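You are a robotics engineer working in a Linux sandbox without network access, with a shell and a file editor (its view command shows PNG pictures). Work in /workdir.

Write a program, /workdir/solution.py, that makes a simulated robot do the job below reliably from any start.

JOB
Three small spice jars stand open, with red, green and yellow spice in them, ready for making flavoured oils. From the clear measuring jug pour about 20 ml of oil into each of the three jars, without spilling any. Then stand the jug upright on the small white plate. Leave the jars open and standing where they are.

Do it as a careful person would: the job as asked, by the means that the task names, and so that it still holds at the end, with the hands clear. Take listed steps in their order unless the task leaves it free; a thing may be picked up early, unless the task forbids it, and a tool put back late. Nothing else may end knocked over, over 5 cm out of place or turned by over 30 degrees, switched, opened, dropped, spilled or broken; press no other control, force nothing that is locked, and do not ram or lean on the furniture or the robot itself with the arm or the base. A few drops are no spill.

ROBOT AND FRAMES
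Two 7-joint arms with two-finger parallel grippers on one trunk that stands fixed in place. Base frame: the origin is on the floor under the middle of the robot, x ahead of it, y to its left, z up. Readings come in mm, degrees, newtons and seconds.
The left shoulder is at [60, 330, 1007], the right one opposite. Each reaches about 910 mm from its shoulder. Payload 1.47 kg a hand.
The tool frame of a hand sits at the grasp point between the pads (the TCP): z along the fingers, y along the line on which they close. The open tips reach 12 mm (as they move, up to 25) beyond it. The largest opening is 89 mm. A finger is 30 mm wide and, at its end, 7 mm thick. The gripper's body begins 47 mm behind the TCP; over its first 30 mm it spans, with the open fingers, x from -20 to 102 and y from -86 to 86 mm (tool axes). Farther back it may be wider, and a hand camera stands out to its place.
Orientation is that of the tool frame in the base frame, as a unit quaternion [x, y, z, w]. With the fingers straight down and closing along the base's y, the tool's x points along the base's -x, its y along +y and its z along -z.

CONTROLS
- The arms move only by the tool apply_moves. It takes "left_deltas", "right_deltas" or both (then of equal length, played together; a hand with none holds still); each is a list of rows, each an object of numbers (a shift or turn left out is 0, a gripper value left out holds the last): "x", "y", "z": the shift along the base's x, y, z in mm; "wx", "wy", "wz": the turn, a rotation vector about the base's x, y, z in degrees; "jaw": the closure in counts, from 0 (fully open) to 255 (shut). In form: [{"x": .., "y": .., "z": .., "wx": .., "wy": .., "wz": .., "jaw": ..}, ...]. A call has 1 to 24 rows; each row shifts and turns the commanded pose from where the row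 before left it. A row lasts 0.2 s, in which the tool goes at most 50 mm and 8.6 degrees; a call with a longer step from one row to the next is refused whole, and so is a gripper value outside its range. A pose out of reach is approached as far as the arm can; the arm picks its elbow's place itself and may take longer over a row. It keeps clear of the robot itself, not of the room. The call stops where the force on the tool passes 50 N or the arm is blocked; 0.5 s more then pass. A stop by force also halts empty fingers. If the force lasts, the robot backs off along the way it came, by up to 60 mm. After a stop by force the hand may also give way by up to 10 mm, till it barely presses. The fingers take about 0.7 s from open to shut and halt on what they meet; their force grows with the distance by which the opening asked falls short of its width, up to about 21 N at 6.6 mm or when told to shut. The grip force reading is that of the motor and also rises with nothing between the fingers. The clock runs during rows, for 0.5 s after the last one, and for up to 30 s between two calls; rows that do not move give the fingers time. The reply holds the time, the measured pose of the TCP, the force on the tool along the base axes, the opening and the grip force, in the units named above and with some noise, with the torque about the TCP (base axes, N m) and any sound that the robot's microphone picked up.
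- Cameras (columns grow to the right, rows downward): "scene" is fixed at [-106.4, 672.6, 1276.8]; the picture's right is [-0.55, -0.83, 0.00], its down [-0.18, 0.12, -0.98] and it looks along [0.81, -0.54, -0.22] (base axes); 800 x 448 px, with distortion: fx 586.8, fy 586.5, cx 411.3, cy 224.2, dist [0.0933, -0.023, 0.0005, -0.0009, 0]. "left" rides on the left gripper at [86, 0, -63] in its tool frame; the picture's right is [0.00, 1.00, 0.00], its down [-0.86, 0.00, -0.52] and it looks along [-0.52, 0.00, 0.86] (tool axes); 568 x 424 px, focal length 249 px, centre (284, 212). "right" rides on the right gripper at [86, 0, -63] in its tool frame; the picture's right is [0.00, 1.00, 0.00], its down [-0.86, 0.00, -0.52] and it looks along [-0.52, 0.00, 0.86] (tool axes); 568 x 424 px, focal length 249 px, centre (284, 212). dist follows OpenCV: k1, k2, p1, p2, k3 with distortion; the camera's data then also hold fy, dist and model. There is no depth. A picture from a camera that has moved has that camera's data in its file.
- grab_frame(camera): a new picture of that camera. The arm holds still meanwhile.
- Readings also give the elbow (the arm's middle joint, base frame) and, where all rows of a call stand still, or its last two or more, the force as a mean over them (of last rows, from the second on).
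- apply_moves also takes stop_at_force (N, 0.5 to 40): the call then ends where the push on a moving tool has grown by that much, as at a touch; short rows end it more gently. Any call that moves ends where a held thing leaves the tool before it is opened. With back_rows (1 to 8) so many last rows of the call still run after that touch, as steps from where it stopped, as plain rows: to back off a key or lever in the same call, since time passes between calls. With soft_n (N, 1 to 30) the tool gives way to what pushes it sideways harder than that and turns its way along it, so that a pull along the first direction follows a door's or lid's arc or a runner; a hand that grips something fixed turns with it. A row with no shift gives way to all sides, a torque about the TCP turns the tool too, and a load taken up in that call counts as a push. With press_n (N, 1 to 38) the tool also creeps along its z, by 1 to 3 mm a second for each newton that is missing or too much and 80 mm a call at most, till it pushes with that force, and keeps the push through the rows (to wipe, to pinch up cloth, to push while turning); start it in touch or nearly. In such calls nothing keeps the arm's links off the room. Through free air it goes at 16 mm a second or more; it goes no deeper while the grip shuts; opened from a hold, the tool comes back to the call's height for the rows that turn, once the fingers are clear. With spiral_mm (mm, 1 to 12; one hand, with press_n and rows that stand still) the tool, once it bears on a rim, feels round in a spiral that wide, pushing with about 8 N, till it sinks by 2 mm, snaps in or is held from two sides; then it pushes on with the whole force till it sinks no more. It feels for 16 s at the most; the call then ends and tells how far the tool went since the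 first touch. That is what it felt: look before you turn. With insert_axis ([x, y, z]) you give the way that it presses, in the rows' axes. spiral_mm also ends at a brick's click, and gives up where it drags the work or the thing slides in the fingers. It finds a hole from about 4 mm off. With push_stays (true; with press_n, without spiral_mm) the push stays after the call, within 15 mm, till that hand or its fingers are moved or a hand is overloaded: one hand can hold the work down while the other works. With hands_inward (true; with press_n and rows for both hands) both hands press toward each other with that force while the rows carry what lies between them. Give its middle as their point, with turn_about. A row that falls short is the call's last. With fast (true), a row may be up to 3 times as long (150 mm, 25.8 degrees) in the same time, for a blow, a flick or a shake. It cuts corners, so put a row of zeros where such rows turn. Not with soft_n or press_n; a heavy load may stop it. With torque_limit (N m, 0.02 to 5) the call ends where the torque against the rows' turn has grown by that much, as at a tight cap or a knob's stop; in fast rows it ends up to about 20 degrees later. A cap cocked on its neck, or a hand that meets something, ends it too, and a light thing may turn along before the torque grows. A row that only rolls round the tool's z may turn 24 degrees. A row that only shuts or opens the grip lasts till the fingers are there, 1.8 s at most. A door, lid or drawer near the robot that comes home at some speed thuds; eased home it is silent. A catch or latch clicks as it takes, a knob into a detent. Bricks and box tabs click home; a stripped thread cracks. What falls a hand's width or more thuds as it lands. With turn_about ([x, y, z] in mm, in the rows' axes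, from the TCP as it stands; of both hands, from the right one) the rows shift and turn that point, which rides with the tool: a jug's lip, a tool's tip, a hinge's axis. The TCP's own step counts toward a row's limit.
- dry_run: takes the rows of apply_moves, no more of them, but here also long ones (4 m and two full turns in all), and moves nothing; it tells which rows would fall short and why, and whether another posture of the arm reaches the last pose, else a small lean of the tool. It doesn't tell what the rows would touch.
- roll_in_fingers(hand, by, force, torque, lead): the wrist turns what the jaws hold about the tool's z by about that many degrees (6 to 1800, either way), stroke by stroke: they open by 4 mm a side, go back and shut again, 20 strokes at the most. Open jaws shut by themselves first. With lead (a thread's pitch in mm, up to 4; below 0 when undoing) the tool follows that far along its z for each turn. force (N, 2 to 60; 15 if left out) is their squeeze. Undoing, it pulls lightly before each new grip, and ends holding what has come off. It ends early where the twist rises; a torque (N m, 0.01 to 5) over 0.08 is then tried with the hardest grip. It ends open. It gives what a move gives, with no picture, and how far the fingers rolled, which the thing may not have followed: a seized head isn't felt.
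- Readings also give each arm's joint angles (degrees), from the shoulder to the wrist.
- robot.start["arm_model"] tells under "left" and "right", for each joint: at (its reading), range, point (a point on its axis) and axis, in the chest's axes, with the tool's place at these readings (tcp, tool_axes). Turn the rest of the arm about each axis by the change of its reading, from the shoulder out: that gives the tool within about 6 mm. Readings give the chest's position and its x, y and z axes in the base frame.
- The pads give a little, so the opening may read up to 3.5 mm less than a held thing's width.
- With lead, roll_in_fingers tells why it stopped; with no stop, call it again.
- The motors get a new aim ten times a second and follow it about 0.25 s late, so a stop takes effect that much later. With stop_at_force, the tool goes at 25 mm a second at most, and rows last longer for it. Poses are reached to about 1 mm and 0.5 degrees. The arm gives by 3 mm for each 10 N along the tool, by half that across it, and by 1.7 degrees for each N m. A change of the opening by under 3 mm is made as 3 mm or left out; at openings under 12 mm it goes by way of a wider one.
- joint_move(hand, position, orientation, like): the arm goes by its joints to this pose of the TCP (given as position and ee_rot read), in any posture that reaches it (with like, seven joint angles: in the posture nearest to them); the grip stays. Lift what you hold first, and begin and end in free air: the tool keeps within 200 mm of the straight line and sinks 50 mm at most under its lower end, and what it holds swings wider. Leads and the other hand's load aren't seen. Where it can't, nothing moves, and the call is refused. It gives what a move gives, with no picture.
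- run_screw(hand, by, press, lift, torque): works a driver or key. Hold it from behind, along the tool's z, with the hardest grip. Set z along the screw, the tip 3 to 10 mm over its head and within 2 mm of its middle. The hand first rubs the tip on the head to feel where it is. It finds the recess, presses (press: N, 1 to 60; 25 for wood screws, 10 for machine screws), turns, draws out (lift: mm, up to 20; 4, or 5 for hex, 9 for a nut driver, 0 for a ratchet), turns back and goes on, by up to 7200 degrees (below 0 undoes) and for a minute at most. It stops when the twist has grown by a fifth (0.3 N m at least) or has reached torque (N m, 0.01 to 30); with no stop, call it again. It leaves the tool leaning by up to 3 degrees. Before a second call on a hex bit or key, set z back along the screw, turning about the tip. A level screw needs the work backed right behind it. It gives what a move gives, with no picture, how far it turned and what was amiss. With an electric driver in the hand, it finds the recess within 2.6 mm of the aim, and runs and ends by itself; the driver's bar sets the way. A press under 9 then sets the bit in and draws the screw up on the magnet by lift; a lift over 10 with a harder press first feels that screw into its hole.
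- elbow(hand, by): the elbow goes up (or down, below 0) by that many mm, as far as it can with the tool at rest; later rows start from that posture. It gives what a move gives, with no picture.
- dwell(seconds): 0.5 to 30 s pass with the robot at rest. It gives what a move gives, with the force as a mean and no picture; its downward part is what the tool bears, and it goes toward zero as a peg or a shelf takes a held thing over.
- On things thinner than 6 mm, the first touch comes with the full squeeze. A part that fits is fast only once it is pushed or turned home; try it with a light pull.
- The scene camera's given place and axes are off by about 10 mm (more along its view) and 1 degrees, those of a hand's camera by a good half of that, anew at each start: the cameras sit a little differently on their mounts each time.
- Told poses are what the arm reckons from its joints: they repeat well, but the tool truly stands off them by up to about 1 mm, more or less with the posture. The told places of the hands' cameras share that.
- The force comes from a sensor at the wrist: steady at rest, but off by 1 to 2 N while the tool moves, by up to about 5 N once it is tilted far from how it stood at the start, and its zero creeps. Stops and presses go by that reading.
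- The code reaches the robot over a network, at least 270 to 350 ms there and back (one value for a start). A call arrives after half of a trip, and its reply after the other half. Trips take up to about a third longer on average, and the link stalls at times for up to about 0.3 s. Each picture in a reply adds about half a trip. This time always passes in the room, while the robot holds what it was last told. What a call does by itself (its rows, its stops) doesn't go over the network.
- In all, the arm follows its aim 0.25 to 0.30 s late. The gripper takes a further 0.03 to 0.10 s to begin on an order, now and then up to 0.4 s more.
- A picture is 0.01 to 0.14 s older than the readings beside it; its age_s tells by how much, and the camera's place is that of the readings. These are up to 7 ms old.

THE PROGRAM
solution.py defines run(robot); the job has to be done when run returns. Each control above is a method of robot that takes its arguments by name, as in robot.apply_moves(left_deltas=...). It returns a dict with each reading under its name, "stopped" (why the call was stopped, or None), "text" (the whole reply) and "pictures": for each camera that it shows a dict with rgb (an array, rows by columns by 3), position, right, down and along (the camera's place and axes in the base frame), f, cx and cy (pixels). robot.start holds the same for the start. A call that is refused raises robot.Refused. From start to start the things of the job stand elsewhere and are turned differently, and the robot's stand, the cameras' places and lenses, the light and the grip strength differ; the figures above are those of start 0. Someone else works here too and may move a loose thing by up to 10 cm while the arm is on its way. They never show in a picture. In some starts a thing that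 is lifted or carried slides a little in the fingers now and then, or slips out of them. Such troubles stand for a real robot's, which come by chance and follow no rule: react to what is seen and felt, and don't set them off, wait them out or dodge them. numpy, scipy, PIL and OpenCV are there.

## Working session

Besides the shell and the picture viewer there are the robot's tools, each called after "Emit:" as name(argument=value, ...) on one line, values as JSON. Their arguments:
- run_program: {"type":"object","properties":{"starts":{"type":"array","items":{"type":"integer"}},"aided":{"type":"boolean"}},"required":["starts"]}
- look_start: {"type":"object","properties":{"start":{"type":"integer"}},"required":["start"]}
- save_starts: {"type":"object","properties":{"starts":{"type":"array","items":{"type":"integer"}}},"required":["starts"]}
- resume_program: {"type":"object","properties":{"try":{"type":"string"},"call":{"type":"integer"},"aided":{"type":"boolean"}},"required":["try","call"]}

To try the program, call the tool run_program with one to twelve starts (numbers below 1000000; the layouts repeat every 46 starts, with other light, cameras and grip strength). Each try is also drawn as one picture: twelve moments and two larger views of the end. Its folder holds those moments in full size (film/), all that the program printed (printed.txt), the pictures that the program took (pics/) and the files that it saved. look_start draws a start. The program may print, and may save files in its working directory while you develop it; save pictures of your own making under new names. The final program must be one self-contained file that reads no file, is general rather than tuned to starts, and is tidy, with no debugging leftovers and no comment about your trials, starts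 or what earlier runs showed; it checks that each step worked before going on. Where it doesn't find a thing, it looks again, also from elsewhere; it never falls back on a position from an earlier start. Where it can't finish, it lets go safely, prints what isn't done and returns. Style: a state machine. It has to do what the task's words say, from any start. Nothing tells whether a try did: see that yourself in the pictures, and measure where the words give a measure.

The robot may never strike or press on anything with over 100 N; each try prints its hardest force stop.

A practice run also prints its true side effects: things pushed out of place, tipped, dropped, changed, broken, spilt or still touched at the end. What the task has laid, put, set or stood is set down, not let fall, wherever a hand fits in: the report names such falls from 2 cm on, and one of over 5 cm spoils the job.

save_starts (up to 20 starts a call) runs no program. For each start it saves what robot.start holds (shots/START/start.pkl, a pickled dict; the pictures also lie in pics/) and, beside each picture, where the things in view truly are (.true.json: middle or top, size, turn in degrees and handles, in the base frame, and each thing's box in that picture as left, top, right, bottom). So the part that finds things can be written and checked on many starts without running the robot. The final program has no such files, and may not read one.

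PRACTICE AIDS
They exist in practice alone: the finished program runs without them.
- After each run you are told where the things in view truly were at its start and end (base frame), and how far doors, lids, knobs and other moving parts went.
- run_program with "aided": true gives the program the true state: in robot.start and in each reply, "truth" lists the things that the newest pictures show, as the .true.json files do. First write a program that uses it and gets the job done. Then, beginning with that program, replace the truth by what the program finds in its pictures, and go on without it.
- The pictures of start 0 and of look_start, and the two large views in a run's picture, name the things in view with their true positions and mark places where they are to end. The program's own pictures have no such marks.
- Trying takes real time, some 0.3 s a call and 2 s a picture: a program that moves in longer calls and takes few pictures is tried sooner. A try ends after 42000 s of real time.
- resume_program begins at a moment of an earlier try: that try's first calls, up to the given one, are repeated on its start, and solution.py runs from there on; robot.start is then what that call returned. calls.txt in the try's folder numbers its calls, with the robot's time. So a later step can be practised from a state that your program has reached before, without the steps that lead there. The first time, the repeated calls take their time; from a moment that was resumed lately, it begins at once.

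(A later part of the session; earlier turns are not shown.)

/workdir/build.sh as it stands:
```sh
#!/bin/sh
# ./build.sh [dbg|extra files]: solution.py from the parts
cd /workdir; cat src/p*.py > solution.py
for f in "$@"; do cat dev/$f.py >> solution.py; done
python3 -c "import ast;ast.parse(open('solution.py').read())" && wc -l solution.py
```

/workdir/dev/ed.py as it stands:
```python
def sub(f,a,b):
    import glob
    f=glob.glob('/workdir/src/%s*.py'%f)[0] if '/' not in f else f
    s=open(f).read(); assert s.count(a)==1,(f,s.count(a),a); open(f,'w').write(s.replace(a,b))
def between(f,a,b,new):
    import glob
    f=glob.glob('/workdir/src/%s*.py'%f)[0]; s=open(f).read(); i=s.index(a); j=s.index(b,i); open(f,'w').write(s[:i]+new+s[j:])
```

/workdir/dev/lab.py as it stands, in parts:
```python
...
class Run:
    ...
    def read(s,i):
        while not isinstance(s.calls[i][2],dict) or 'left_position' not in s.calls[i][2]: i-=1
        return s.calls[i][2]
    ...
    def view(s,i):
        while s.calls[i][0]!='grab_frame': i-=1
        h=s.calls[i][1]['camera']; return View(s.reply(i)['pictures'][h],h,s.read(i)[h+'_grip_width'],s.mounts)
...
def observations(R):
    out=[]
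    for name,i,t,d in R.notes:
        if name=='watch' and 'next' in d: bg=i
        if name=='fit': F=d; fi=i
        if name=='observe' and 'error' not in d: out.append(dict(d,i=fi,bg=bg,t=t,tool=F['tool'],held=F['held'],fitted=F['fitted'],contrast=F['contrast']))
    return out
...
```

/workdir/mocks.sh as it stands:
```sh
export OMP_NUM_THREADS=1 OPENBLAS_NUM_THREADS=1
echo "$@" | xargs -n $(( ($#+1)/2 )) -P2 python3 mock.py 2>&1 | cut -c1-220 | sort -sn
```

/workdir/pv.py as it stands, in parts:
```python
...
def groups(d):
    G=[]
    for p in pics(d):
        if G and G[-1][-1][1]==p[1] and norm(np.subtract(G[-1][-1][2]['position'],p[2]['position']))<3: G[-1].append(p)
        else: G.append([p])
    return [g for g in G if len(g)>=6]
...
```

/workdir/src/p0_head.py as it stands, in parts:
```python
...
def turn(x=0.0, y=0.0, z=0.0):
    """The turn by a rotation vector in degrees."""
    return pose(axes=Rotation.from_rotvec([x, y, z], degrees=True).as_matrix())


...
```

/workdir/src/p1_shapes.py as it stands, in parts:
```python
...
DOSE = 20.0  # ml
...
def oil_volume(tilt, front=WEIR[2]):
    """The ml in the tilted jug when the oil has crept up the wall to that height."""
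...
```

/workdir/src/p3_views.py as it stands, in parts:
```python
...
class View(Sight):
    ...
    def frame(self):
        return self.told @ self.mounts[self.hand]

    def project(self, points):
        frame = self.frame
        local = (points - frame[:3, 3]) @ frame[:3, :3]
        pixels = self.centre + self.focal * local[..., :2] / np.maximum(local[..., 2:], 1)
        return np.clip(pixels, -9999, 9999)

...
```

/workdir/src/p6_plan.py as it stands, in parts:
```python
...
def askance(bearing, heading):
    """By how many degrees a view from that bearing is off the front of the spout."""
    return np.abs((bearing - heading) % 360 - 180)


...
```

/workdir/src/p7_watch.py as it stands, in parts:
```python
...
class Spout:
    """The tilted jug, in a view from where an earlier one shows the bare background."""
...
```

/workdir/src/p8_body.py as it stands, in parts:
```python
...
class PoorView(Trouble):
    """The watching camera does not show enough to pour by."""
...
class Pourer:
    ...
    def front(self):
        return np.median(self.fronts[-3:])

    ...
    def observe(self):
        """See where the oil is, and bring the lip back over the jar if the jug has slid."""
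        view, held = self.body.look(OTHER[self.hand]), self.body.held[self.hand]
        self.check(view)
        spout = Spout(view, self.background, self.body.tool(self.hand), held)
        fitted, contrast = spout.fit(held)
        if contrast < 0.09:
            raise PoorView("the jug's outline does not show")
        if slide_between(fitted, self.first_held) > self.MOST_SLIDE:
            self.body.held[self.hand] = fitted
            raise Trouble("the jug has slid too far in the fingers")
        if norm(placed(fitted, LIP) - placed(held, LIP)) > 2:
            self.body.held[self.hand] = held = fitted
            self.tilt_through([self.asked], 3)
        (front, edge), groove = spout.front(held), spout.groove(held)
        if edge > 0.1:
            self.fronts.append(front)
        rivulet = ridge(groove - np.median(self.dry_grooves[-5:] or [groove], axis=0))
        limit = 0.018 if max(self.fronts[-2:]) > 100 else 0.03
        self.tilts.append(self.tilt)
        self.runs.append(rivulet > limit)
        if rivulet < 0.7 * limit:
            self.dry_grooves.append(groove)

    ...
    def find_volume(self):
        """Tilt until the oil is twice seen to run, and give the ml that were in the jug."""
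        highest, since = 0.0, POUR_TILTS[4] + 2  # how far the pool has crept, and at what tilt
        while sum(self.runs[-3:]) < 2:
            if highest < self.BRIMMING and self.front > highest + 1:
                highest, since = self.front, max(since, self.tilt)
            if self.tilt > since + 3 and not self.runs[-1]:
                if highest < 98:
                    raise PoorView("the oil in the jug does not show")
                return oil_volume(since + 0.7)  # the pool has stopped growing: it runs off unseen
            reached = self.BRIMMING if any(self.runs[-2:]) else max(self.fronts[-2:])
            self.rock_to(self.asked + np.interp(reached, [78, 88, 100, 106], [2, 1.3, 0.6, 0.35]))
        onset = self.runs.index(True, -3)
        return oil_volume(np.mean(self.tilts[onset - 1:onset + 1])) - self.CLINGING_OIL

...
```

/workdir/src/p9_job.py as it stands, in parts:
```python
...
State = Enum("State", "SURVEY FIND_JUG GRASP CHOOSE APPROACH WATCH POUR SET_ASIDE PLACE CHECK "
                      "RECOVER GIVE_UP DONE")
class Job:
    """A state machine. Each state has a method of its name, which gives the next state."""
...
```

Emit:
run_program(starts=[502,493,490,501,495,497,14,22,19,500,503,463], aided=true)

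```text
start 502: the program ran to its end; ended at 257 s after 134 calls; force stops 0; side effects: spilled 21 ml or g; spilled 21 ml, and the words allow no drop; measuring jug is still touched; something was spilt; picture: runs/037_start502/film.png
truly, at the start (base frame, mm): measuring jug middle [620.0, 336.0, 982.0], turned -165.0 degrees; spice jar middle [582.0, -22.0, 960.0], turned 61.0 degrees; spice jar middle [621.0, -274.0, 960.0], turned 157.0 degrees; spice jar middle [487.0, -18.0, 960.0], turned 155.0 degrees; side plate middle [706.0, 127.0, 920.0], turned -90.0 degrees; lid middle [470.0, -400.0, 919.0], turned -90.0 degrees; lid middle [530.0, -430.0, 919.0], turned -90.0 degrees; lid middle [470.0, -460.0, 919.0], turned -90.0 degrees
truly, at the end (base frame, mm): measuring jug middle [423.0, 95.0, 1121.0], turned 120.0 degrees; spice jar middle [582.0, -22.0, 960.0], turned 61.0 degrees; spice jar middle [621.0, -274.0, 960.0], turned 157.0 degrees; spice jar middle [487.0, -18.0, 960.0], turned 155.0 degrees; side plate middle [706.0, 127.0, 920.0], turned -90.0 degrees; lid middle [470.0, -400.0, 919.0], turned -90.0 degrees; lid middle [530.0, -430.0, 919.0], turned -90.0 degrees; lid middle [848.0, -170.0, 1177.0], turned -100.0 degrees; sunflower oil bottle middle [848.0, -170.0, 1046.0], turned -100.0 degrees; lid middle [470.0, -460.0, 919.0], turned -90.0 degrees; bag of flour middle [838.0, -30.0, 1004.0], turned -84.0 degrees; clean steel grinder jar middle [700.0, -451.0, 969.0], turned -110.0 degrees
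truly, parts that move: clean steel grinder jar hub turns from 0 (shut) to 360 (open) degrees: 0 at the start, 0 to 0 on the way, 0 at the end
poured about 20 ml into the yellow jar
calls 135 t 256.7 cpu 29 left ml 101

start 493: the program ran to its end; ended at 289 s after 144 calls; force stops 0; side effects: spilled 24 ml or g; spilled 24 ml, and the words allow no drop; measuring jug is still touched; something was spilt; picture: runs/037_start493/film.png
truly, at the start (base frame, mm): measuring jug middle [455.0, 87.0, 982.0], turned -40.0 degrees; spice jar middle [537.0, -94.0, 960.0], turned -53.0 degrees; spice jar middle [428.0, -91.0, 960.0], turned 35.0 degrees; spice jar middle [510.0, -221.0, 960.0], turned -101.0 degrees; side plate middle [811.0, 308.0, 920.0], turned 18.0 degrees; lid middle [470.0, -350.0, 919.0], turned -90.0 degrees; lid middle [470.0, -410.0, 919.0], turned -90.0 degrees; lid middle [530.0, -380.0, 919.0], turned -90.0 degrees; lid middle [792.0, -120.0, 1177.0], turned -100.0 degrees; clean steel grinder jar middle [644.0, -401.0, 969.0], turned -110.0 degrees
truly, at the end (base frame, mm): measuring jug middle [520.0, 1.0, 1125.0], turned 43.0 degrees; spice jar middle [537.0, -94.0, 960.0], turned -53.0 degrees; spice jar middle [428.0, -91.0, 960.0], turned 35.0 degrees; spice jar middle [510.0, -221.0, 960.0], turned -101.0 degrees; side plate middle [811.0, 308.0, 920.0], turned 18.0 degrees; bag of flour middle [782.0, 20.0, 1004.0], turned -84.0 degrees; lid middle [470.0, -350.0, 919.0], turned -90.0 degrees; lid middle [792.0, -120.0, 1177.0], turned -100.0 degrees; sunflower oil bottle middle [792.0, -120.0, 1046.0], turned -100.0 degrees; lid middle [470.0, -410.0, 919.0], turned -90.0 degrees; lid middle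 [530.0, -380.0, 919.0], turned -90.0 degrees; clean steel grinder jar middle [644.0, -401.0, 969.0], turned -110.0 degrees; top back counter drawer middle [624.0, -136.0, 786.0], slid to 0.0 (shut 0.0, open 475.0); salt shaker middle [802.0, -220.0, 954.0], turned -90.0 degrees
truly, parts that move: clean steel grinder jar hub turns from 0 (shut) to 360 (open) degrees: 0 at the start, 0 to 0 on the way, 0 at the end; top back counter drawer slides from 0 (shut) to 475 (open) mm: 0 at the start, 0 to 0 on the way, 0 at the end; tap spout turns from 0 (shut) to 60 (open) degrees: 0 at the start, 0 to 0 on the way, 0 at the end; tap lever turns from 0 (shut) to 40 (open) degrees: 0 at the start, 0 to 0 on the way, 0 at the end
poured about 21 ml into the green jar
calls 145 t 288.5 cpu 32 left ml 101

start 490: the program ran to its end; ended at 220 s after 117 calls; force stops 0; side effects: spilled 19 ml or g; spilled 19 ml, and the words allow no drop; measuring jug is still touched; something was spilt; picture: runs/037_start490/film.png
truly, at the start (base frame, mm): measuring jug middle [455.0, 358.0, 982.0], turned 151.0 degrees; spice jar middle [451.0, 98.0, 960.0], turned -126.0 degrees; spice jar middle [590.0, -39.0, 960.0], turned -10.0 degrees; spice jar middle [386.0, -9.0, 960.0], turned -150.0 degrees; side plate middle [812.0, 273.0, 920.0], turned 138.0 degrees
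truly, at the end (base frame, mm): measuring jug middle [417.0, 226.0, 1125.0], turned 104.0 degrees; spice jar middle [451.0, 98.0, 960.0], turned -126.0 degrees; spice jar middle [590.0, -39.0, 960.0], turned -10.0 degrees; spice jar middle [386.0, -9.0, 960.0], turned -150.0 degrees; side plate middle [812.0, 273.0, 920.0], turned 138.0 degrees; bag of flour middle [798.0, 20.0, 1004.0], turned -84.0 degrees; lid middle [808.0, -120.0, 1177.0], turned -100.0 degrees; top back counter drawer middle [574.0, -136.0, 786.0], slid to 0.0 (shut 0.0, open 475.0); sunflower oil bottle middle [808.0, -120.0, 1046.0], turned -100.0 degrees; lid middle [420.0, -350.0, 919.0], turned -90.0 degrees; lid middle [480.0, -380.0, 919.0], turned -90.0 degrees; lid middle [420.0, -410.0, 919.0], turned -90.0 degrees
truly, parts that move: clean steel grinder jar hub turns from 0 (shut) to 360 (open) degrees: 0 at the start, 0 to 0 on the way, 0 at the end; top back counter drawer slides from 0 (shut) to 475 (open) mm: 0 at the start, 0 to 0 on the way, 0 at the end
poured about 20 ml into the red jar
calls 118 t 219.9 cpu 27 left ml 147

start 501: the program ran to its end; ended at 223 s after 117 calls; force stops 0; side effects: spilled 22 ml or g; spilled 22 ml, and the words allow no drop; measuring jug is still touched; something was spilt; picture: runs/037_start501/film.png
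truly, at the start (base frame, mm): measuring jug middle [605.0, 382.0, 982.0], turned 99.0 degrees; spice jar middle [551.0, 93.0, 960.0], turned 23.0 degrees; spice jar middle [441.0, -143.0, 960.0], turned 24.0 degrees; spice jar middle [730.0, -106.0, 960.0], turned -38.0 degrees; side plate middle [817.0, 333.0, 920.0], turned 85.0 degrees; lid middle [470.0, -350.0, 919.0], turned -90.0 degrees
truly, at the end (base frame, mm): measuring jug middle [442.0, -10.0, 1124.0], turned 90.0 degrees; spice jar middle [551.0, 93.0, 960.0], turned 23.0 degrees; spice jar middle [441.0, -143.0, 960.0], turned 24.0 degrees; spice jar middle [730.0, -106.0, 960.0], turned -38.0 degrees; side plate middle [817.0, 333.0, 920.0], turned 85.0 degrees; lid middle [470.0, -350.0, 919.0], turned -90.0 degrees; lid middle [530.0, -380.0, 919.0], turned -90.0 degrees; clean steel grinder jar middle [762.0, -325.0, 969.0], turned -110.0 degrees; top back counter drawer middle [624.0, -136.0, 786.0], slid to 0.0 (shut 0.0, open 475.0)
truly, parts that move: clean steel grinder jar hub turns from 0 (shut) to 360 (open) degrees: 0 at the start, 0 to 0 on the way, 0 at the end; tap spout turns from 0 (shut) to 60 (open) degrees: 0 at the start, 0 to 0 on the way, 0 at the end; tap lever turns from 0 (shut) to 40 (open) degrees: 0 at the start, 0 to 0 on the way, 0 at the end; top back counter drawer slides from 0 (shut) to 475 (open) mm: 0 at the start, 0 to 0 on the way, 0 at the end
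poured about 21 ml into the green jar
calls 118 t 223.2 cpu 28 left ml 123

start 495: the program ran to its end; ended at 284 s after 143 calls; force stops 0; side effects: spilled 21 ml or g; spilled 21 ml, and the words allow no drop; measuring jug is still touched; something was spilt; picture: runs/037_start495/film.png
truly, at the start (base frame, mm): measuring jug middle [459.0, 235.0, 982.0], turned 81.0 degrees; spice jar middle [602.0, 62.0, 960.0], turned -93.0 degrees; spice jar middle [690.0, 48.0, 960.0], turned 153.0 degrees; spice jar middle [656.0, -32.0, 960.0], turned -110.0 degrees; side plate middle [739.0, 274.0, 920.0], turned -119.0 degrees; lid middle [470.0, -350.0, 919.0], turned -90.0 degrees; lid middle [470.0, -410.0, 919.0], turned -90.0 degrees; lid middle [530.0, -380.0, 919.0], turned -90.0 degrees
truly, at the end (base frame, mm): measuring jug middle [567.0, 186.0, 1126.0], turned 105.0 degrees; spice jar middle [602.0, 62.0, 960.0], turned -93.0 degrees; spice jar middle [690.0, 48.0, 960.0], turned 153.0 degrees; spice jar middle [656.0, -32.0, 960.0], turned -110.0 degrees; side plate middle [739.0, 274.0, 920.0], turned -119.0 degrees; lid middle [834.0, -120.0, 1177.0], turned -100.0 degrees; sunflower oil bottle middle [834.0, -120.0, 1046.0], turned -100.0 degrees; bag of flour middle [824.0, 20.0, 1004.0], turned -84.0 degrees; salt shaker middle [844.0, -220.0, 954.0], turned -90.0 degrees; lid middle [470.0, -350.0, 919.0], turned -90.0 degrees; clean steel grinder jar middle [686.0, -401.0, 969.0], turned -110.0 degrees; lid middle [530.0, -380.0, 919.0], turned -90.0 degrees; lid middle [470.0, -410.0, 919.0], turned -90.0 degrees; butter pack middle [844.0, -360.0, 930.0], turned -86.0 degrees
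truly, parts that move: clean steel grinder jar hub turns from 0 (shut) to 360 (open) degrees: 0 at the start, 0 to 0 on the way, 0 at the end; top back counter drawer slides from 0 (shut) to 475 (open) mm: 0 at the start, 0 to 0 on the way, 0 at the end; second back counter drawer slides from 0 (shut) to 475 (open) mm: 0 at the start, 0 to 0 on the way, 0 at the end
poured about 21 ml into the red jar
calls 144 t 283.8 cpu 31 left ml 120

start 497: the program ran to its end; ended at 227 s after 117 calls; force stops 0; side effects: spilled 16 ml or g; spilled 16 ml, and the words allow no drop; measuring jug is still touched; something was spilt; picture: runs/037_start497/film.png
truly, at the start (base frame, mm): measuring jug middle [487.0, 203.0, 982.0], turned -167.0 degrees; spice jar middle [411.0, -62.0, 960.0], turned 72.0 degrees; spice jar middle [710.0, -155.0, 960.0], turned 88.0 degrees; spice jar middle [687.0, 9.0, 960.0], turned -148.0 degrees; side plate middle [704.0, 215.0, 920.0], turned -93.0 degrees; lid middle [470.0, -400.0, 919.0], turned -90.0 degrees
truly, at the end (base frame, mm): measuring jug middle [656.0, 133.0, 1117.0], turned 108.0 degrees; spice jar middle [411.0, -62.0, 960.0], turned 72.0 degrees; spice jar middle [710.0, -155.0, 960.0], turned 88.0 degrees; spice jar middle [687.0, 9.0, 960.0], turned -148.0 degrees; side plate middle [704.0, 215.0, 920.0], turned -93.0 degrees; lid middle [910.0, -140.0, 1177.0], turned -100.0 degrees; sunflower oil bottle middle [910.0, -140.0, 1046.0], turned -100.0 degrees; bag of flour middle [900.0, 0.0, 1004.0], turned -84.0 degrees; salt shaker middle [920.0, -240.0, 954.0], turned -90.0 degrees; clean steel grinder jar middle [762.0, -421.0, 969.0], turned -110.0 degrees; butter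 pack middle [920.0, -380.0, 930.0], turned -86.0 degrees; lid middle [530.0, -430.0, 919.0], turned -90.0 degrees; lid middle [470.0, -400.0, 919.0], turned -90.0 degrees
truly, parts that move: clean steel grinder jar hub turns from 0 (shut) to 360 (open) degrees: 0 at the start, 0 to 0 on the way, 0 at the end
poured about 20 ml into the yellow jar
calls 118 t 227.1 cpu 27 left ml 150

start 14: the program ran to its end; ended at 453 s after 222 calls; force stops 0; side effects: spilled 16 ml or g; spilled 16 ml, and the words allow no drop; measuring jug is still touched; something was spilt; picture: runs/037_start14/film.png
truly, at the start (base frame, mm): measuring jug middle [438.0, 342.0, 982.0], turned -92.0 degrees; spice jar middle [517.0, 108.0, 960.0], turned 35.0 degrees; spice jar middle [448.0, -2.0, 960.0], turned -70.0 degrees; spice jar middle [645.0, 58.0, 960.0], turned 112.0 degrees; side plate middle [831.0, 297.0, 920.0], turned -154.0 degrees; lid middle [470.0, -400.0, 919.0], turned -90.0 degrees; lid middle [470.0, -460.0, 919.0], turned -90.0 degrees; lid middle [530.0, -430.0, 919.0], turned -90.0 degrees
truly, at the end (base frame, mm): measuring jug middle [609.0, 184.0, 1120.0], turned 104.0 degrees; spice jar middle [517.0, 108.0, 960.0], turned 35.0 degrees; spice jar middle [448.0, -2.0, 960.0], turned -70.0 degrees; spice jar middle [645.0, 58.0, 960.0], turned 112.0 degrees; side plate middle [831.0, 297.0, 920.0], turned -154.0 degrees; lid middle [910.0, -55.0, 1177.0], turned -100.0 degrees; sunflower oil bottle middle [910.0, -55.0, 1046.0], turned -100.0 degrees; bag of flour middle [900.0, 85.0, 1004.0], turned -84.0 degrees; clean steel grinder jar middle [762.0, -336.0, 969.0], turned -110.0 degrees; salt shaker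 middle [920.0, -155.0, 954.0], turned -90.0 degrees; top back counter drawer middle [624.0, -186.0, 786.0], slid to 0.0 (shut 0.0, open 475.0); butter pack middle [920.0, -295.0, 930.0], turned -86.0 degrees; lid middle [470.0, -400.0, 919.0], turned -90.0 degrees; lid middle [530.0, -430.0, 919.0], turned -90.0 degrees
truly, parts that move: clean steel grinder jar hub turns from 0 (shut) to 360 (open) degrees: 0 at the start, 0 to 0 on the way, 0 at the end; tap spout turns from 0 (shut) to 60 (open) degrees: 0 at the start, 0 to 0 on the way, 0 at the end; top back counter drawer slides from 0 (shut) to 475 (open) mm: 0 at the start, 0 to 0 on the way, 0 at the end; second back counter drawer slides from 0 (shut) to 475 (open) mm: 0 at the start, 0 to 0 on the way, 0 at the end
POUR: the oil in the jug does not show
POUR: the oil in the jug does not show
poured about 20 ml into the yellow jar
calls 223 t 452.9 cpu 47 left ml 139

start 22: the program ran to its end; ended at 221 s after 114 calls; force stops 0; side effects: spilled 18 ml or g; spilled 18 ml, and the words allow no drop; measuring jug is still touched; something was spilt; picture: runs/037_start22/film.png
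truly, at the start (base frame, mm): measuring jug middle [473.0, 352.0, 982.0], turned -4.0 degrees; spice jar middle [399.0, 182.0, 960.0], turned 169.0 degrees; spice jar middle [467.0, 210.0, 960.0], turned 55.0 degrees; spice jar middle [707.0, -22.0, 960.0], turned -97.0 degrees; side plate middle [776.0, 336.0, 920.0], turned -12.0 degrees; lid middle [470.0, -400.0, 919.0], turned -90.0 degrees; lid middle [470.0, -460.0, 919.0], turned -90.0 degrees; lid middle [530.0, -430.0, 919.0], turned -90.0 degrees; clean steel grinder jar middle [762.0, -284.0, 969.0], turned -110.0 degrees
truly, at the end (base frame, mm): measuring jug middle [434.0, 308.0, 1128.0], turned 75.0 degrees; spice jar middle [399.0, 182.0, 960.0], turned 169.0 degrees; spice jar middle [467.0, 210.0, 960.0], turned 55.0 degrees; spice jar middle [707.0, -22.0, 960.0], turned -97.0 degrees; side plate middle [776.0, 336.0, 920.0], turned -12.0 degrees
truly, parts that move: clean steel grinder jar hub turns from 0 (shut) to 360 (open) degrees: 0 at the start, 0 to 0 on the way, 0 at the end; tap spout turns from 0 (shut) to 60 (open) degrees: 0 at the start, 0 to 0 on the way, 0 at the end; tap lever turns from 0 (shut) to 40 (open) degrees: 0 at the start, 0 to 0 on the way, 0 at the end
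poured about 19 ml into the red jar
calls 115 t 220.8 cpu 27 left ml 120

start 19: the program ran to its end; ended at 209 s after 110 calls; force stops 0; side effects: spilled 20 ml or g; spilled 20 ml, and the words allow no drop; measuring jug is still touched; something was spilt; picture: runs/037_start19/film.png
truly, at the start (base frame, mm): measuring jug middle [538.0, 333.0, 982.0], turned 112.0 degrees; spice jar middle [445.0, -15.0, 960.0], turned -29.0 degrees; spice jar middle [509.0, -208.0, 960.0], turned -103.0 degrees; spice jar middle [718.0, -218.0, 960.0], turned 50.0 degrees; side plate middle [759.0, 232.0, 920.0], turned 171.0 degrees; lid middle [470.0, -400.0, 919.0], turned -90.0 degrees; lid middle [530.0, -430.0, 919.0], turned -90.0 degrees; lid middle [470.0, -460.0, 919.0], turned -90.0 degrees
truly, at the end (base frame, mm): measuring jug middle [444.0, 116.0, 1124.0], turned 92.0 degrees; spice jar middle [445.0, -15.0, 960.0], turned -29.0 degrees; spice jar middle [509.0, -208.0, 960.0], turned -103.0 degrees; spice jar middle [718.0, -218.0, 960.0], turned 50.0 degrees; side plate middle [759.0, 232.0, 920.0], turned 171.0 degrees; lid middle [470.0, -400.0, 919.0], turned -90.0 degrees; lid middle [530.0, -430.0, 919.0], turned -90.0 degrees; lid middle [470.0, -460.0, 919.0], turned -90.0 degrees; top back counter drawer middle [624.0, -186.0, 786.0], slid to 0.0 (shut 0.0, open 475.0)
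truly, parts that move: clean steel grinder jar hub turns from 0 (shut) to 360 (open) degrees: 0 at the start, 0 to 0 on the way, 0 at the end; tap spout turns from 0 (shut) to 60 (open) degrees: 0 at the start, 0 to 0 on the way, 0 at the end; top back counter drawer slides from 0 (shut) to 475 (open) mm: 0 at the start, 0 to 0 on the way, 0 at the end
poured about 19 ml into the red jar
calls 111 t 208.8 cpu 26 left ml 147

start 500: the program ran to its end; ended at 220 s after 113 calls; force stops 0; side effects: spilled 19 ml or g; spilled 19 ml, and the words allow no drop; measuring jug is still touched; something was spilt; picture: runs/037_start500/film.png
truly, at the start (base frame, mm): measuring jug middle [453.0, 254.0, 982.0], turned -31.0 degrees; spice jar middle [653.0, 151.0, 960.0], turned 111.0 degrees; spice jar middle [559.0, -145.0, 960.0], turned 171.0 degrees; spice jar middle [601.0, -325.0, 960.0], turned -128.0 degrees; side plate middle [815.0, 300.0, 920.0], turned 177.0 degrees; lid middle [470.0, -400.0, 919.0], turned -90.0 degrees; lid middle [470.0, -460.0, 919.0], turned -90.0 degrees; lid middle [530.0, -430.0, 919.0], turned -90.0 degrees
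truly, at the end (base frame, mm): measuring jug middle [652.0, -55.0, 1123.0], turned 45.0 degrees; spice jar middle [653.0, 151.0, 960.0], turned 111.0 degrees; spice jar middle [559.0, -145.0, 960.0], turned 171.0 degrees; spice jar middle [601.0, -325.0, 960.0], turned -128.0 degrees; side plate middle [815.0, 300.0, 920.0], turned 177.0 degrees; lid middle [910.0, -24.0, 1177.0], turned -100.0 degrees; sunflower oil bottle middle [910.0, -24.0, 1046.0], turned -100.0 degrees; lid middle [470.0, -400.0, 919.0], turned -90.0 degrees; bag of flour middle [900.0, 116.0, 1004.0], turned -84.0 degrees; lid middle [530.0, -430.0, 919.0], turned -90.0 degrees; lid middle [470.0, -460.0, 919.0], turned -90.0 degrees; salt shaker middle [920.0, -124.0, 954.0], turned -90.0 degrees; clean steel grinder jar middle [762.0, -305.0, 969.0], turned -110.0 degrees; butter pack middle [920.0, -264.0, 930.0], turned -86.0 degrees
truly, parts that move: clean steel grinder jar hub turns from 0 (shut) to 360 (open) degrees: 0 at the start, 0 to 0 on the way, 0 at the end; tap spout turns from 0 (shut) to 60 (open) degrees: 0 at the start, 0 to 0 on the way, 0 at the end; top back counter drawer slides from 0 (shut) to 475 (open) mm: 0 at the start, 0 to 0 on the way, 0 at the end
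poured about 20 ml into the green jar
calls 114 t 220.1 cpu 27 left ml 104

start 503: the program ran to its end; ended at 280 s after 147 calls; force stops 0; side effects: spilled 20 ml or g; spilled 20 ml, and the words allow no drop; measuring jug is still touched; something was spilt; picture: runs/037_start503/film.png
truly, at the start (base frame, mm): measuring jug middle [483.0, 342.0, 982.0], turned 103.0 degrees; spice jar middle [602.0, -37.0, 960.0], turned 49.0 degrees; spice jar middle [407.0, 121.0, 960.0], turned 110.0 degrees; spice jar middle [624.0, -223.0, 960.0], turned 67.0 degrees; side plate middle [827.0, 288.0, 920.0], turned -20.0 degrees; lid middle [470.0, -350.0, 919.0], turned -90.0 degrees; lid middle [470.0, -410.0, 919.0], turned -90.0 degrees; lid middle [530.0, -380.0, 919.0], turned -90.0 degrees; clean steel grinder jar middle [687.0, -401.0, 969.0], turned -110.0 degrees
truly, at the end (base frame, mm): measuring jug middle [344.0, 236.0, 1113.0], turned 122.0 degrees; spice jar middle [602.0, -37.0, 960.0], turned 49.0 degrees; spice jar middle [407.0, 121.0, 960.0], turned 110.0 degrees; spice jar middle [624.0, -223.0, 960.0], turned 67.0 degrees; side plate middle [827.0, 288.0, 920.0], turned -20.0 degrees; bag of flour middle [825.0, 20.0, 1004.0], turned -84.0 degrees; lid middle [470.0, -350.0, 919.0], turned -90.0 degrees; lid middle [835.0, -120.0, 1177.0], turned -100.0 degrees; sunflower oil bottle middle [835.0, -120.0, 1046.0], turned -100.0 degrees
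truly, parts that move: clean steel grinder jar hub turns from 0 (shut) to 360 (open) degrees: 0 at the start, 0 to 0 on the way, 0 at the end
poured about 19 ml into the green jar
calls 148 t 279.5 cpu 31 left ml 102

start 463: the program ran to its end; ended at 211 s after 109 calls; force stops 0; side effects: spilled 19 ml or g; spilled 19 ml, and the words allow no drop; measuring jug is still touched; something was spilt; picture: runs/037_start463/film.png
truly, at the start (base frame, mm): measuring jug middle [462.0, 349.0, 982.0], turned -2.0 degrees; spice jar middle [766.0, 32.0, 960.0], turned 121.0 degrees; spice jar middle [495.0, 209.0, 960.0], turned -140.0 degrees; spice jar middle [678.0, -144.0, 960.0], turned -160.0 degrees; side plate middle [899.0, 370.0, 920.0], turned -150.0 degrees; lid middle [470.0, -350.0, 919.0], turned -90.0 degrees; lid middle [470.0, -410.0, 919.0], turned -90.0 degrees; lid middle [530.0, -380.0, 919.0], turned -90.0 degrees
truly, at the end (base frame, mm): measuring jug middle [495.0, 338.0, 1123.0], turned 91.0 degrees; spice jar middle [766.0, 32.0, 960.0], turned 121.0 degrees; spice jar middle [495.0, 209.0, 960.0], turned -140.0 degrees; spice jar middle [678.0, -144.0, 960.0], turned -160.0 degrees; side plate middle [899.0, 370.0, 920.0], turned -150.0 degrees
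truly, parts that move: clean steel grinder jar hub turns from 0 (shut) to 360 (open) degrees: 0 at the start, 0 to 0 on the way, 0 at the end
poured about 20 ml into the green jar
calls 110 t 210.6 cpu 26 left ml 136
```

```bash
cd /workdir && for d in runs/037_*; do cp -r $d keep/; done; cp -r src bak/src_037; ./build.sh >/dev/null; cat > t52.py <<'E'
exec(open('dev/lab.py').read())
for d in sorted(glob.glob('keep/%s_*'%sys.argv[1])):
    R=Run(d); O=observations(R); rr=[n[3]['r'] for n in R.notes if n[0]=='rivulet']
    for o,r in zip(O,rr): o['r']=r
    print(d[14:],'watches',''.join(n[3].get('next','!')[0] for n in R.notes if n[0]=='watch'))
    for b in sorted({o['bg'] for o in O}):
        P=[o for o in O if o['bg']==b]; bg=R.view(b); eye=bg.frame[:3,3]-P[0]['mouth']
        print('   hd %d ask %.0f slope %.0f dist %.0f c %.2f'%(P[0]['heading'],askance(np.degrees(np.arctan2(eye[1],eye[0])),P[0]['heading']),np.degrees(np.arcsin(eye[2]/norm(eye))),norm(eye),np.median([o['contrast'] for o in P])),' '.join('%.1f:%.0f/%.0f'%(o['tilt'],o['front'],1000*o['r']) for o in (P if len(P)<9 else P[:3]+P[-10:-3])))
E
python3 -W ignore t52.py 037
```

```text
14 watches PPP
   hd 120 ask 0 slope 53 dist 210 c 0.23 58.3:0/0 60.1:0/9 62.0:0/2 64.0:0/2
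   hd 120 ask 0 slope 53 dist 210 c 0.17 58.0:0/0 60.0:79/1 61.8:79/2 63.8:79/2
   hd 105 ask 15 slope 54 dist 210 c 0.23 58.1:66/0 59.8:80/1 61.7:87/0 66.5:106/7 66.5:108/2 67.1:114/3 67.4:114/23 67.8:115/47 68.4:114/47 69.0:115/47
19 watches P
   hd 90 ask 15 slope 53 dist 200 c 0.23 58.0:0/0 60.0:75/3 62.0:88/3 65.7:106/1 66.1:108/2 66.6:113/2 66.8:109/41 67.3:111/46 68.0:113/45 68.4:114/49
22 watches P
   hd 75 ask 2 slope 55 dist 208 c 0.19 58.0:0/0 60.1:68/8 62.0:81/-1 67.8:104/3 68.4:108/5 68.8:110/4 69.0:111/21 69.3:112/41 70.7:116/50 70.6:115/47
463 watches P
   hd 90 ask 13 slope 53 dist 196 c 0.17 58.0:0/0 60.2:0/5 62.2:82/1 66.4:105/5 66.8:105/4 67.3:110/4 67.6:110/28 68.1:112/43 68.5:114/47 69.6:113/40
490 watches WP
   hd 105 ask 14 slope 53 dist 207 c 0.22 57.8:0/0 59.8:75/1 61.8:92/5 65.9:108/4 66.0:108/5 66.5:109/11 66.7:111/41 67.0:114/44 68.2:113/40 67.8:111/47
493 watches P
   hd 45 ask 16 slope 52 dist 197 c 0.18 57.7:0/0 60.2:64/4 62.2:72/0 69.6:107/2 70.0:110/7 70.1:109/6 70.6:112/38 71.2:112/39 71.5:112/41 72.5:113/34
495 watches P
   hd 105 ask 16 slope 55 dist 209 c 0.21 57.7:57/0 59.8:73/7 61.7:80/5 68.2:106/4 68.2:109/15 68.5:113/5 69.0:111/36 69.2:111/37 70.0:112/52 70.8:114/51
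497 watches WP
   hd 105 ask 1 slope 57 dist 213 c 0.22 58.2:76/0 60.0:83/1 61.4:91/3 65.4:107/3 66.0:103/2 66.3:105/1 66.6:105/41 67.2:111/51 67.2:104/51 68.3:112/53
500 watches P
   hd 45 ask 1 slope 55 dist 207 c 0.26 58.0:0/0 59.9:70/3 61.9:80/4 68.9:105/4 69.4:106/3 70.0:111/6 70.3:111/22 70.5:111/37 71.9:114/33 71.7:114/41
501 watches P
   hd 90 ask 29 slope 52 dist 189 c 0.20 57.9:0/0 60.0:75/8 61.7:83/13 67.4:104/10 68.0:107/5 68.3:112/16 68.7:115/41 68.9:116/40 70.1:113/36 70.1:113/49
502 watches WP
   hd 120 ask 27 slope 54 dist 196 c 0.25 57.9:0/0 60.0:0/8 61.8:0/8 69.6:108/1 70.0:112/0 70.3:109/2 70.6:111/30 71.0:111/29 71.5:108/51 72.8:109/47
503 watches P
   hd 120 ask 17 slope 53 dist 208 c 0.19 57.9:0/0 59.8:0/5 61.8:76/3 69.4:104/1 69.7:110/3 70.2:105/3 70.7:107/39 70.7:108/22 72.1:110/38 72.4:106/37
```

```bash
cd /workdir && cat > t53.py <<'E'
exec(open('dev/lab.py').read())
C=[]
for d in sorted(glob.glob('keep/037_*')):
    R=Run(d); O=observations(R)
    for b in sorted({o['bg'] for o in O}):
        P=[o for o in O if o['bg']==b][:6]; bg=R.view(b); out=[]
        for o in P:
            v=R.view(o['i']); s=Spout(v,bg,o['tool'],o['held']); f,e=s.front(o['fitted']); out.append('%.0f:%.0f/%.0f'%(o['tilt'],f,100*e))
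            if d[14:] in('14','502') and o is P[3]:
                c=v.project(o['mouth']+[0,0,60]).astype(int); sl=np.s_[max(0,c[1]-90):max(0,c[1]-90)+180,c[0]-90:c[0]+90]
                C.append(cv2.resize(np.vstack([v.rgb[sl][...,::-1],np.uint8(np.clip(np.dstack([s.green[sl]]*3)*2500+60,0,255))]),None,fx=2,fy=2))
        print(d[14:],' '.join(out))
cv2.imwrite('v/a.png',np.hstack(C))
E
python3 -W ignore t53.py
```

```text
14 58:66/10 60:78/10 62:97/8 64:108/8
14 58:68/9 60:76/10 62:77/9 64:85/9
14 58:66/11 60:78/14 62:88/14 63:93/13 64:95/13 65:98/14
19 58:59/9 60:73/13 62:86/15 63:91/15 64:98/16 65:99/15
22 58:53/6 60:68/11 62:81/16 64:88/17 65:91/18 66:98/19
463 58:68/6 60:72/10 62:83/15 64:91/17 65:95/16 66:102/14
490 58:61/9 60:75/12 62:88/10 63:93/12 64:96/12 64:99/12
493 58:50/7 60:63/12 62:72/13 64:79/15 66:88/18 67:93/19
495 58:57/12 60:74/16 62:81/13 64:89/15 65:95/16 66:97/15
497 58:75/12 60:84/13 61:91/15 63:96/15 64:98/14 64:101/15
500 58:60/10 60:71/12 62:77/16 64:84/17 65:89/19 67:92/22
501 58:63/8 60:75/13 62:81/13 63:87/18 65:92/20 66:96/20
502 58:58/6 60:73/9 62:80/9 64:92/10 65:96/11 66:99/14
503 58:60/8 60:68/10 62:76/10 64:86/12 65:88/11 67:94/11
```

View /workdir/v/a.png

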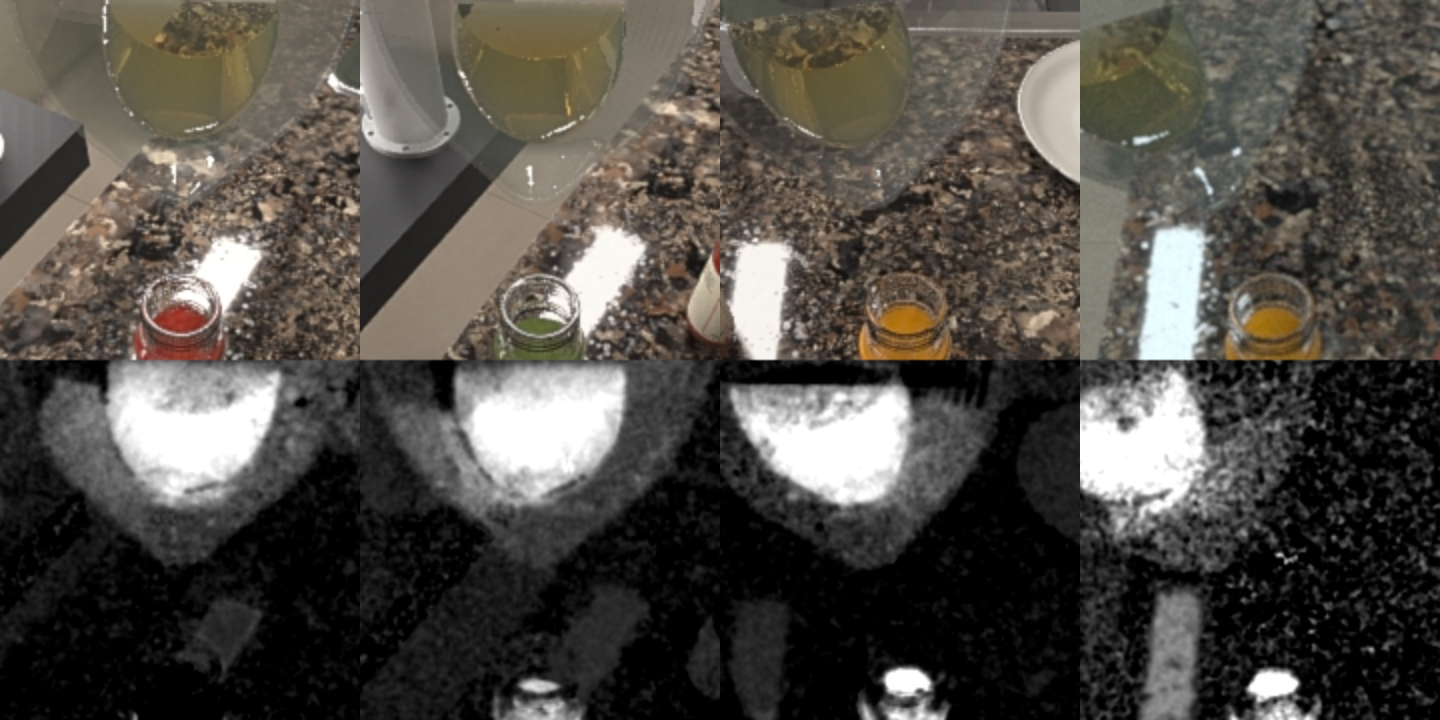

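```bash
cd /workdir && python3 - <<'E'
import sys; sys.path.insert(0,'dev')
from ed import *
sub('p8','if edge > 0.1:','if edge > 0.07:')
sub('p8','''            if self.tilt > since + 3 and not self.runs[-1]:
                if highest < 98:
                    raise PoorView("the oil in the jug does not show")
                return oil_volume(since + 0.7)  # the pool has stopped growing: it runs off unseen
''','''            if self.tilt > since + 3.3 and not self.runs[-1]:
                if highest < 98:
                    raise PoorView("the oil in the jug does not show")
                # The pool has stopped growing, so about a dose has run off unseen.
                return oil_volume(self.tilt) + DOSE
''')
open('dev/later.py','w').write('''
_pouring=pouring; _S=dict(miss=False,at=None,poured=0)
def pouring(mouth,heading,tilt): return _pouring(mouth+turn(z=heading)[:3,0]*42*_S['miss'],heading,tilt)
_choose=Job.choose
def _ch(j):
    done=3-len(j.todo)
    if done!=_S['poured']:
        if _S['miss']: return State.DONE
        _S['poured'],_S['at']=done,j.regrasps
    r=_choose(j)
    if r is State.APPROACH and not _S['miss'] and (done==2 or (done==1 and j.regrasps>_S['at'])):
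        _S['miss']=True; print('MISS next, regrasps since',j.regrasps-_S['at'])
    return r
Job.choose=_ch
''')
E
python3 -W ignore - <<'E'
exec(open('dev/lab.py').read())
for d in sorted(glob.glob('runs/03[45]_*')):
    R=Run(d); print(d[5:],' '.join({'grasp':lambda:n[3]['holder'][0].upper()+str(n[3]['grip']),'pour':lambda:'p'}[n[0]]() for n in R.notes if n[0] in('grasp','pour') and 'next' in n[3]),end=' | ')
from pv import groups
for d in sorted(glob.glob('keep/036_*')):
    G=groups(d); num=lambda p:int(os.path.basename(p[0]).split('_')[0]); print(d[5:],[g[0][1][0] for g in G],[num(b[0])-num(a[-1]) for a,b in zip(G,G[1:])])
E
```

```text
034_start14 L5 L0 p p L0 p | 034_start18 L0 p L0 p p | 034_start19 L0 p L0 p p | 034_start20 L0 p p p | 034_start21 L0 p p L0 p | 034_start22 L0 p p p | 034_start24 L0 p p R1 p L1 | 034_start25 L0 p p p L0 | 034_start26 L1 p L0 p L0 p | 034_start27 R1 p p p L1 | 034_start32 L0 p p p | 034_start5 L1 p L0 p L0 p | 035_start2 L4 L1 p p p | 035_start3 L0 p p p | 035_start30 L0 p p p | 035_start33 L3 L0 p p p | 035_start35 L2 L0 R0 L0 p p R0 p L0 | 035_start37 L0 p p p | 035_start38 L2 L0 p p p | 035_start39 L4 L0 p p p | 035_start40 L0 p p p | 035_start41 L0 p p p | 035_start42 L0 p p p | 035_start43 L2 L0 p p p | 036_start462 ['r', 'r', 'r'] [46, 11]
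036_start463 ['r', 'r', 'r'] [12, 11]
036_start490 ['r', 'r', 'r'] [12, 12]
036_start493 ['r', 'r', 'r'] [11, 11]
036_start495 ['r', 'r', 'r'] [12, 42]
036_start497 ['r', 'r', 'r'] [43, 43]
036_start498 ['r', 'r', 'r'] [12, 14]
036_start499 ['r', 'r', 'r'] [11, 13]
036_start500 ['r', 'r', 'r'] [12, 12]
036_start501 ['r', 'r', 'r'] [12, 11]
036_start502 ['r', 'r', 'r'] [12, 12]
036_start503 ['r', 'r', 'r'] [12, 12]
```

```bash
cd /workdir && sh mocks.sh 5 7 && ./build.sh dbg later
```

```text
5 OK  L4 _ L0 r(15,205) _ L0 y(0,205) g(30,279) | carry 536 cpu 18
7 OK  L0 r(15,205) g(0,204) y(0,279) | carry 416 cpu 11
1807 solution.py
```

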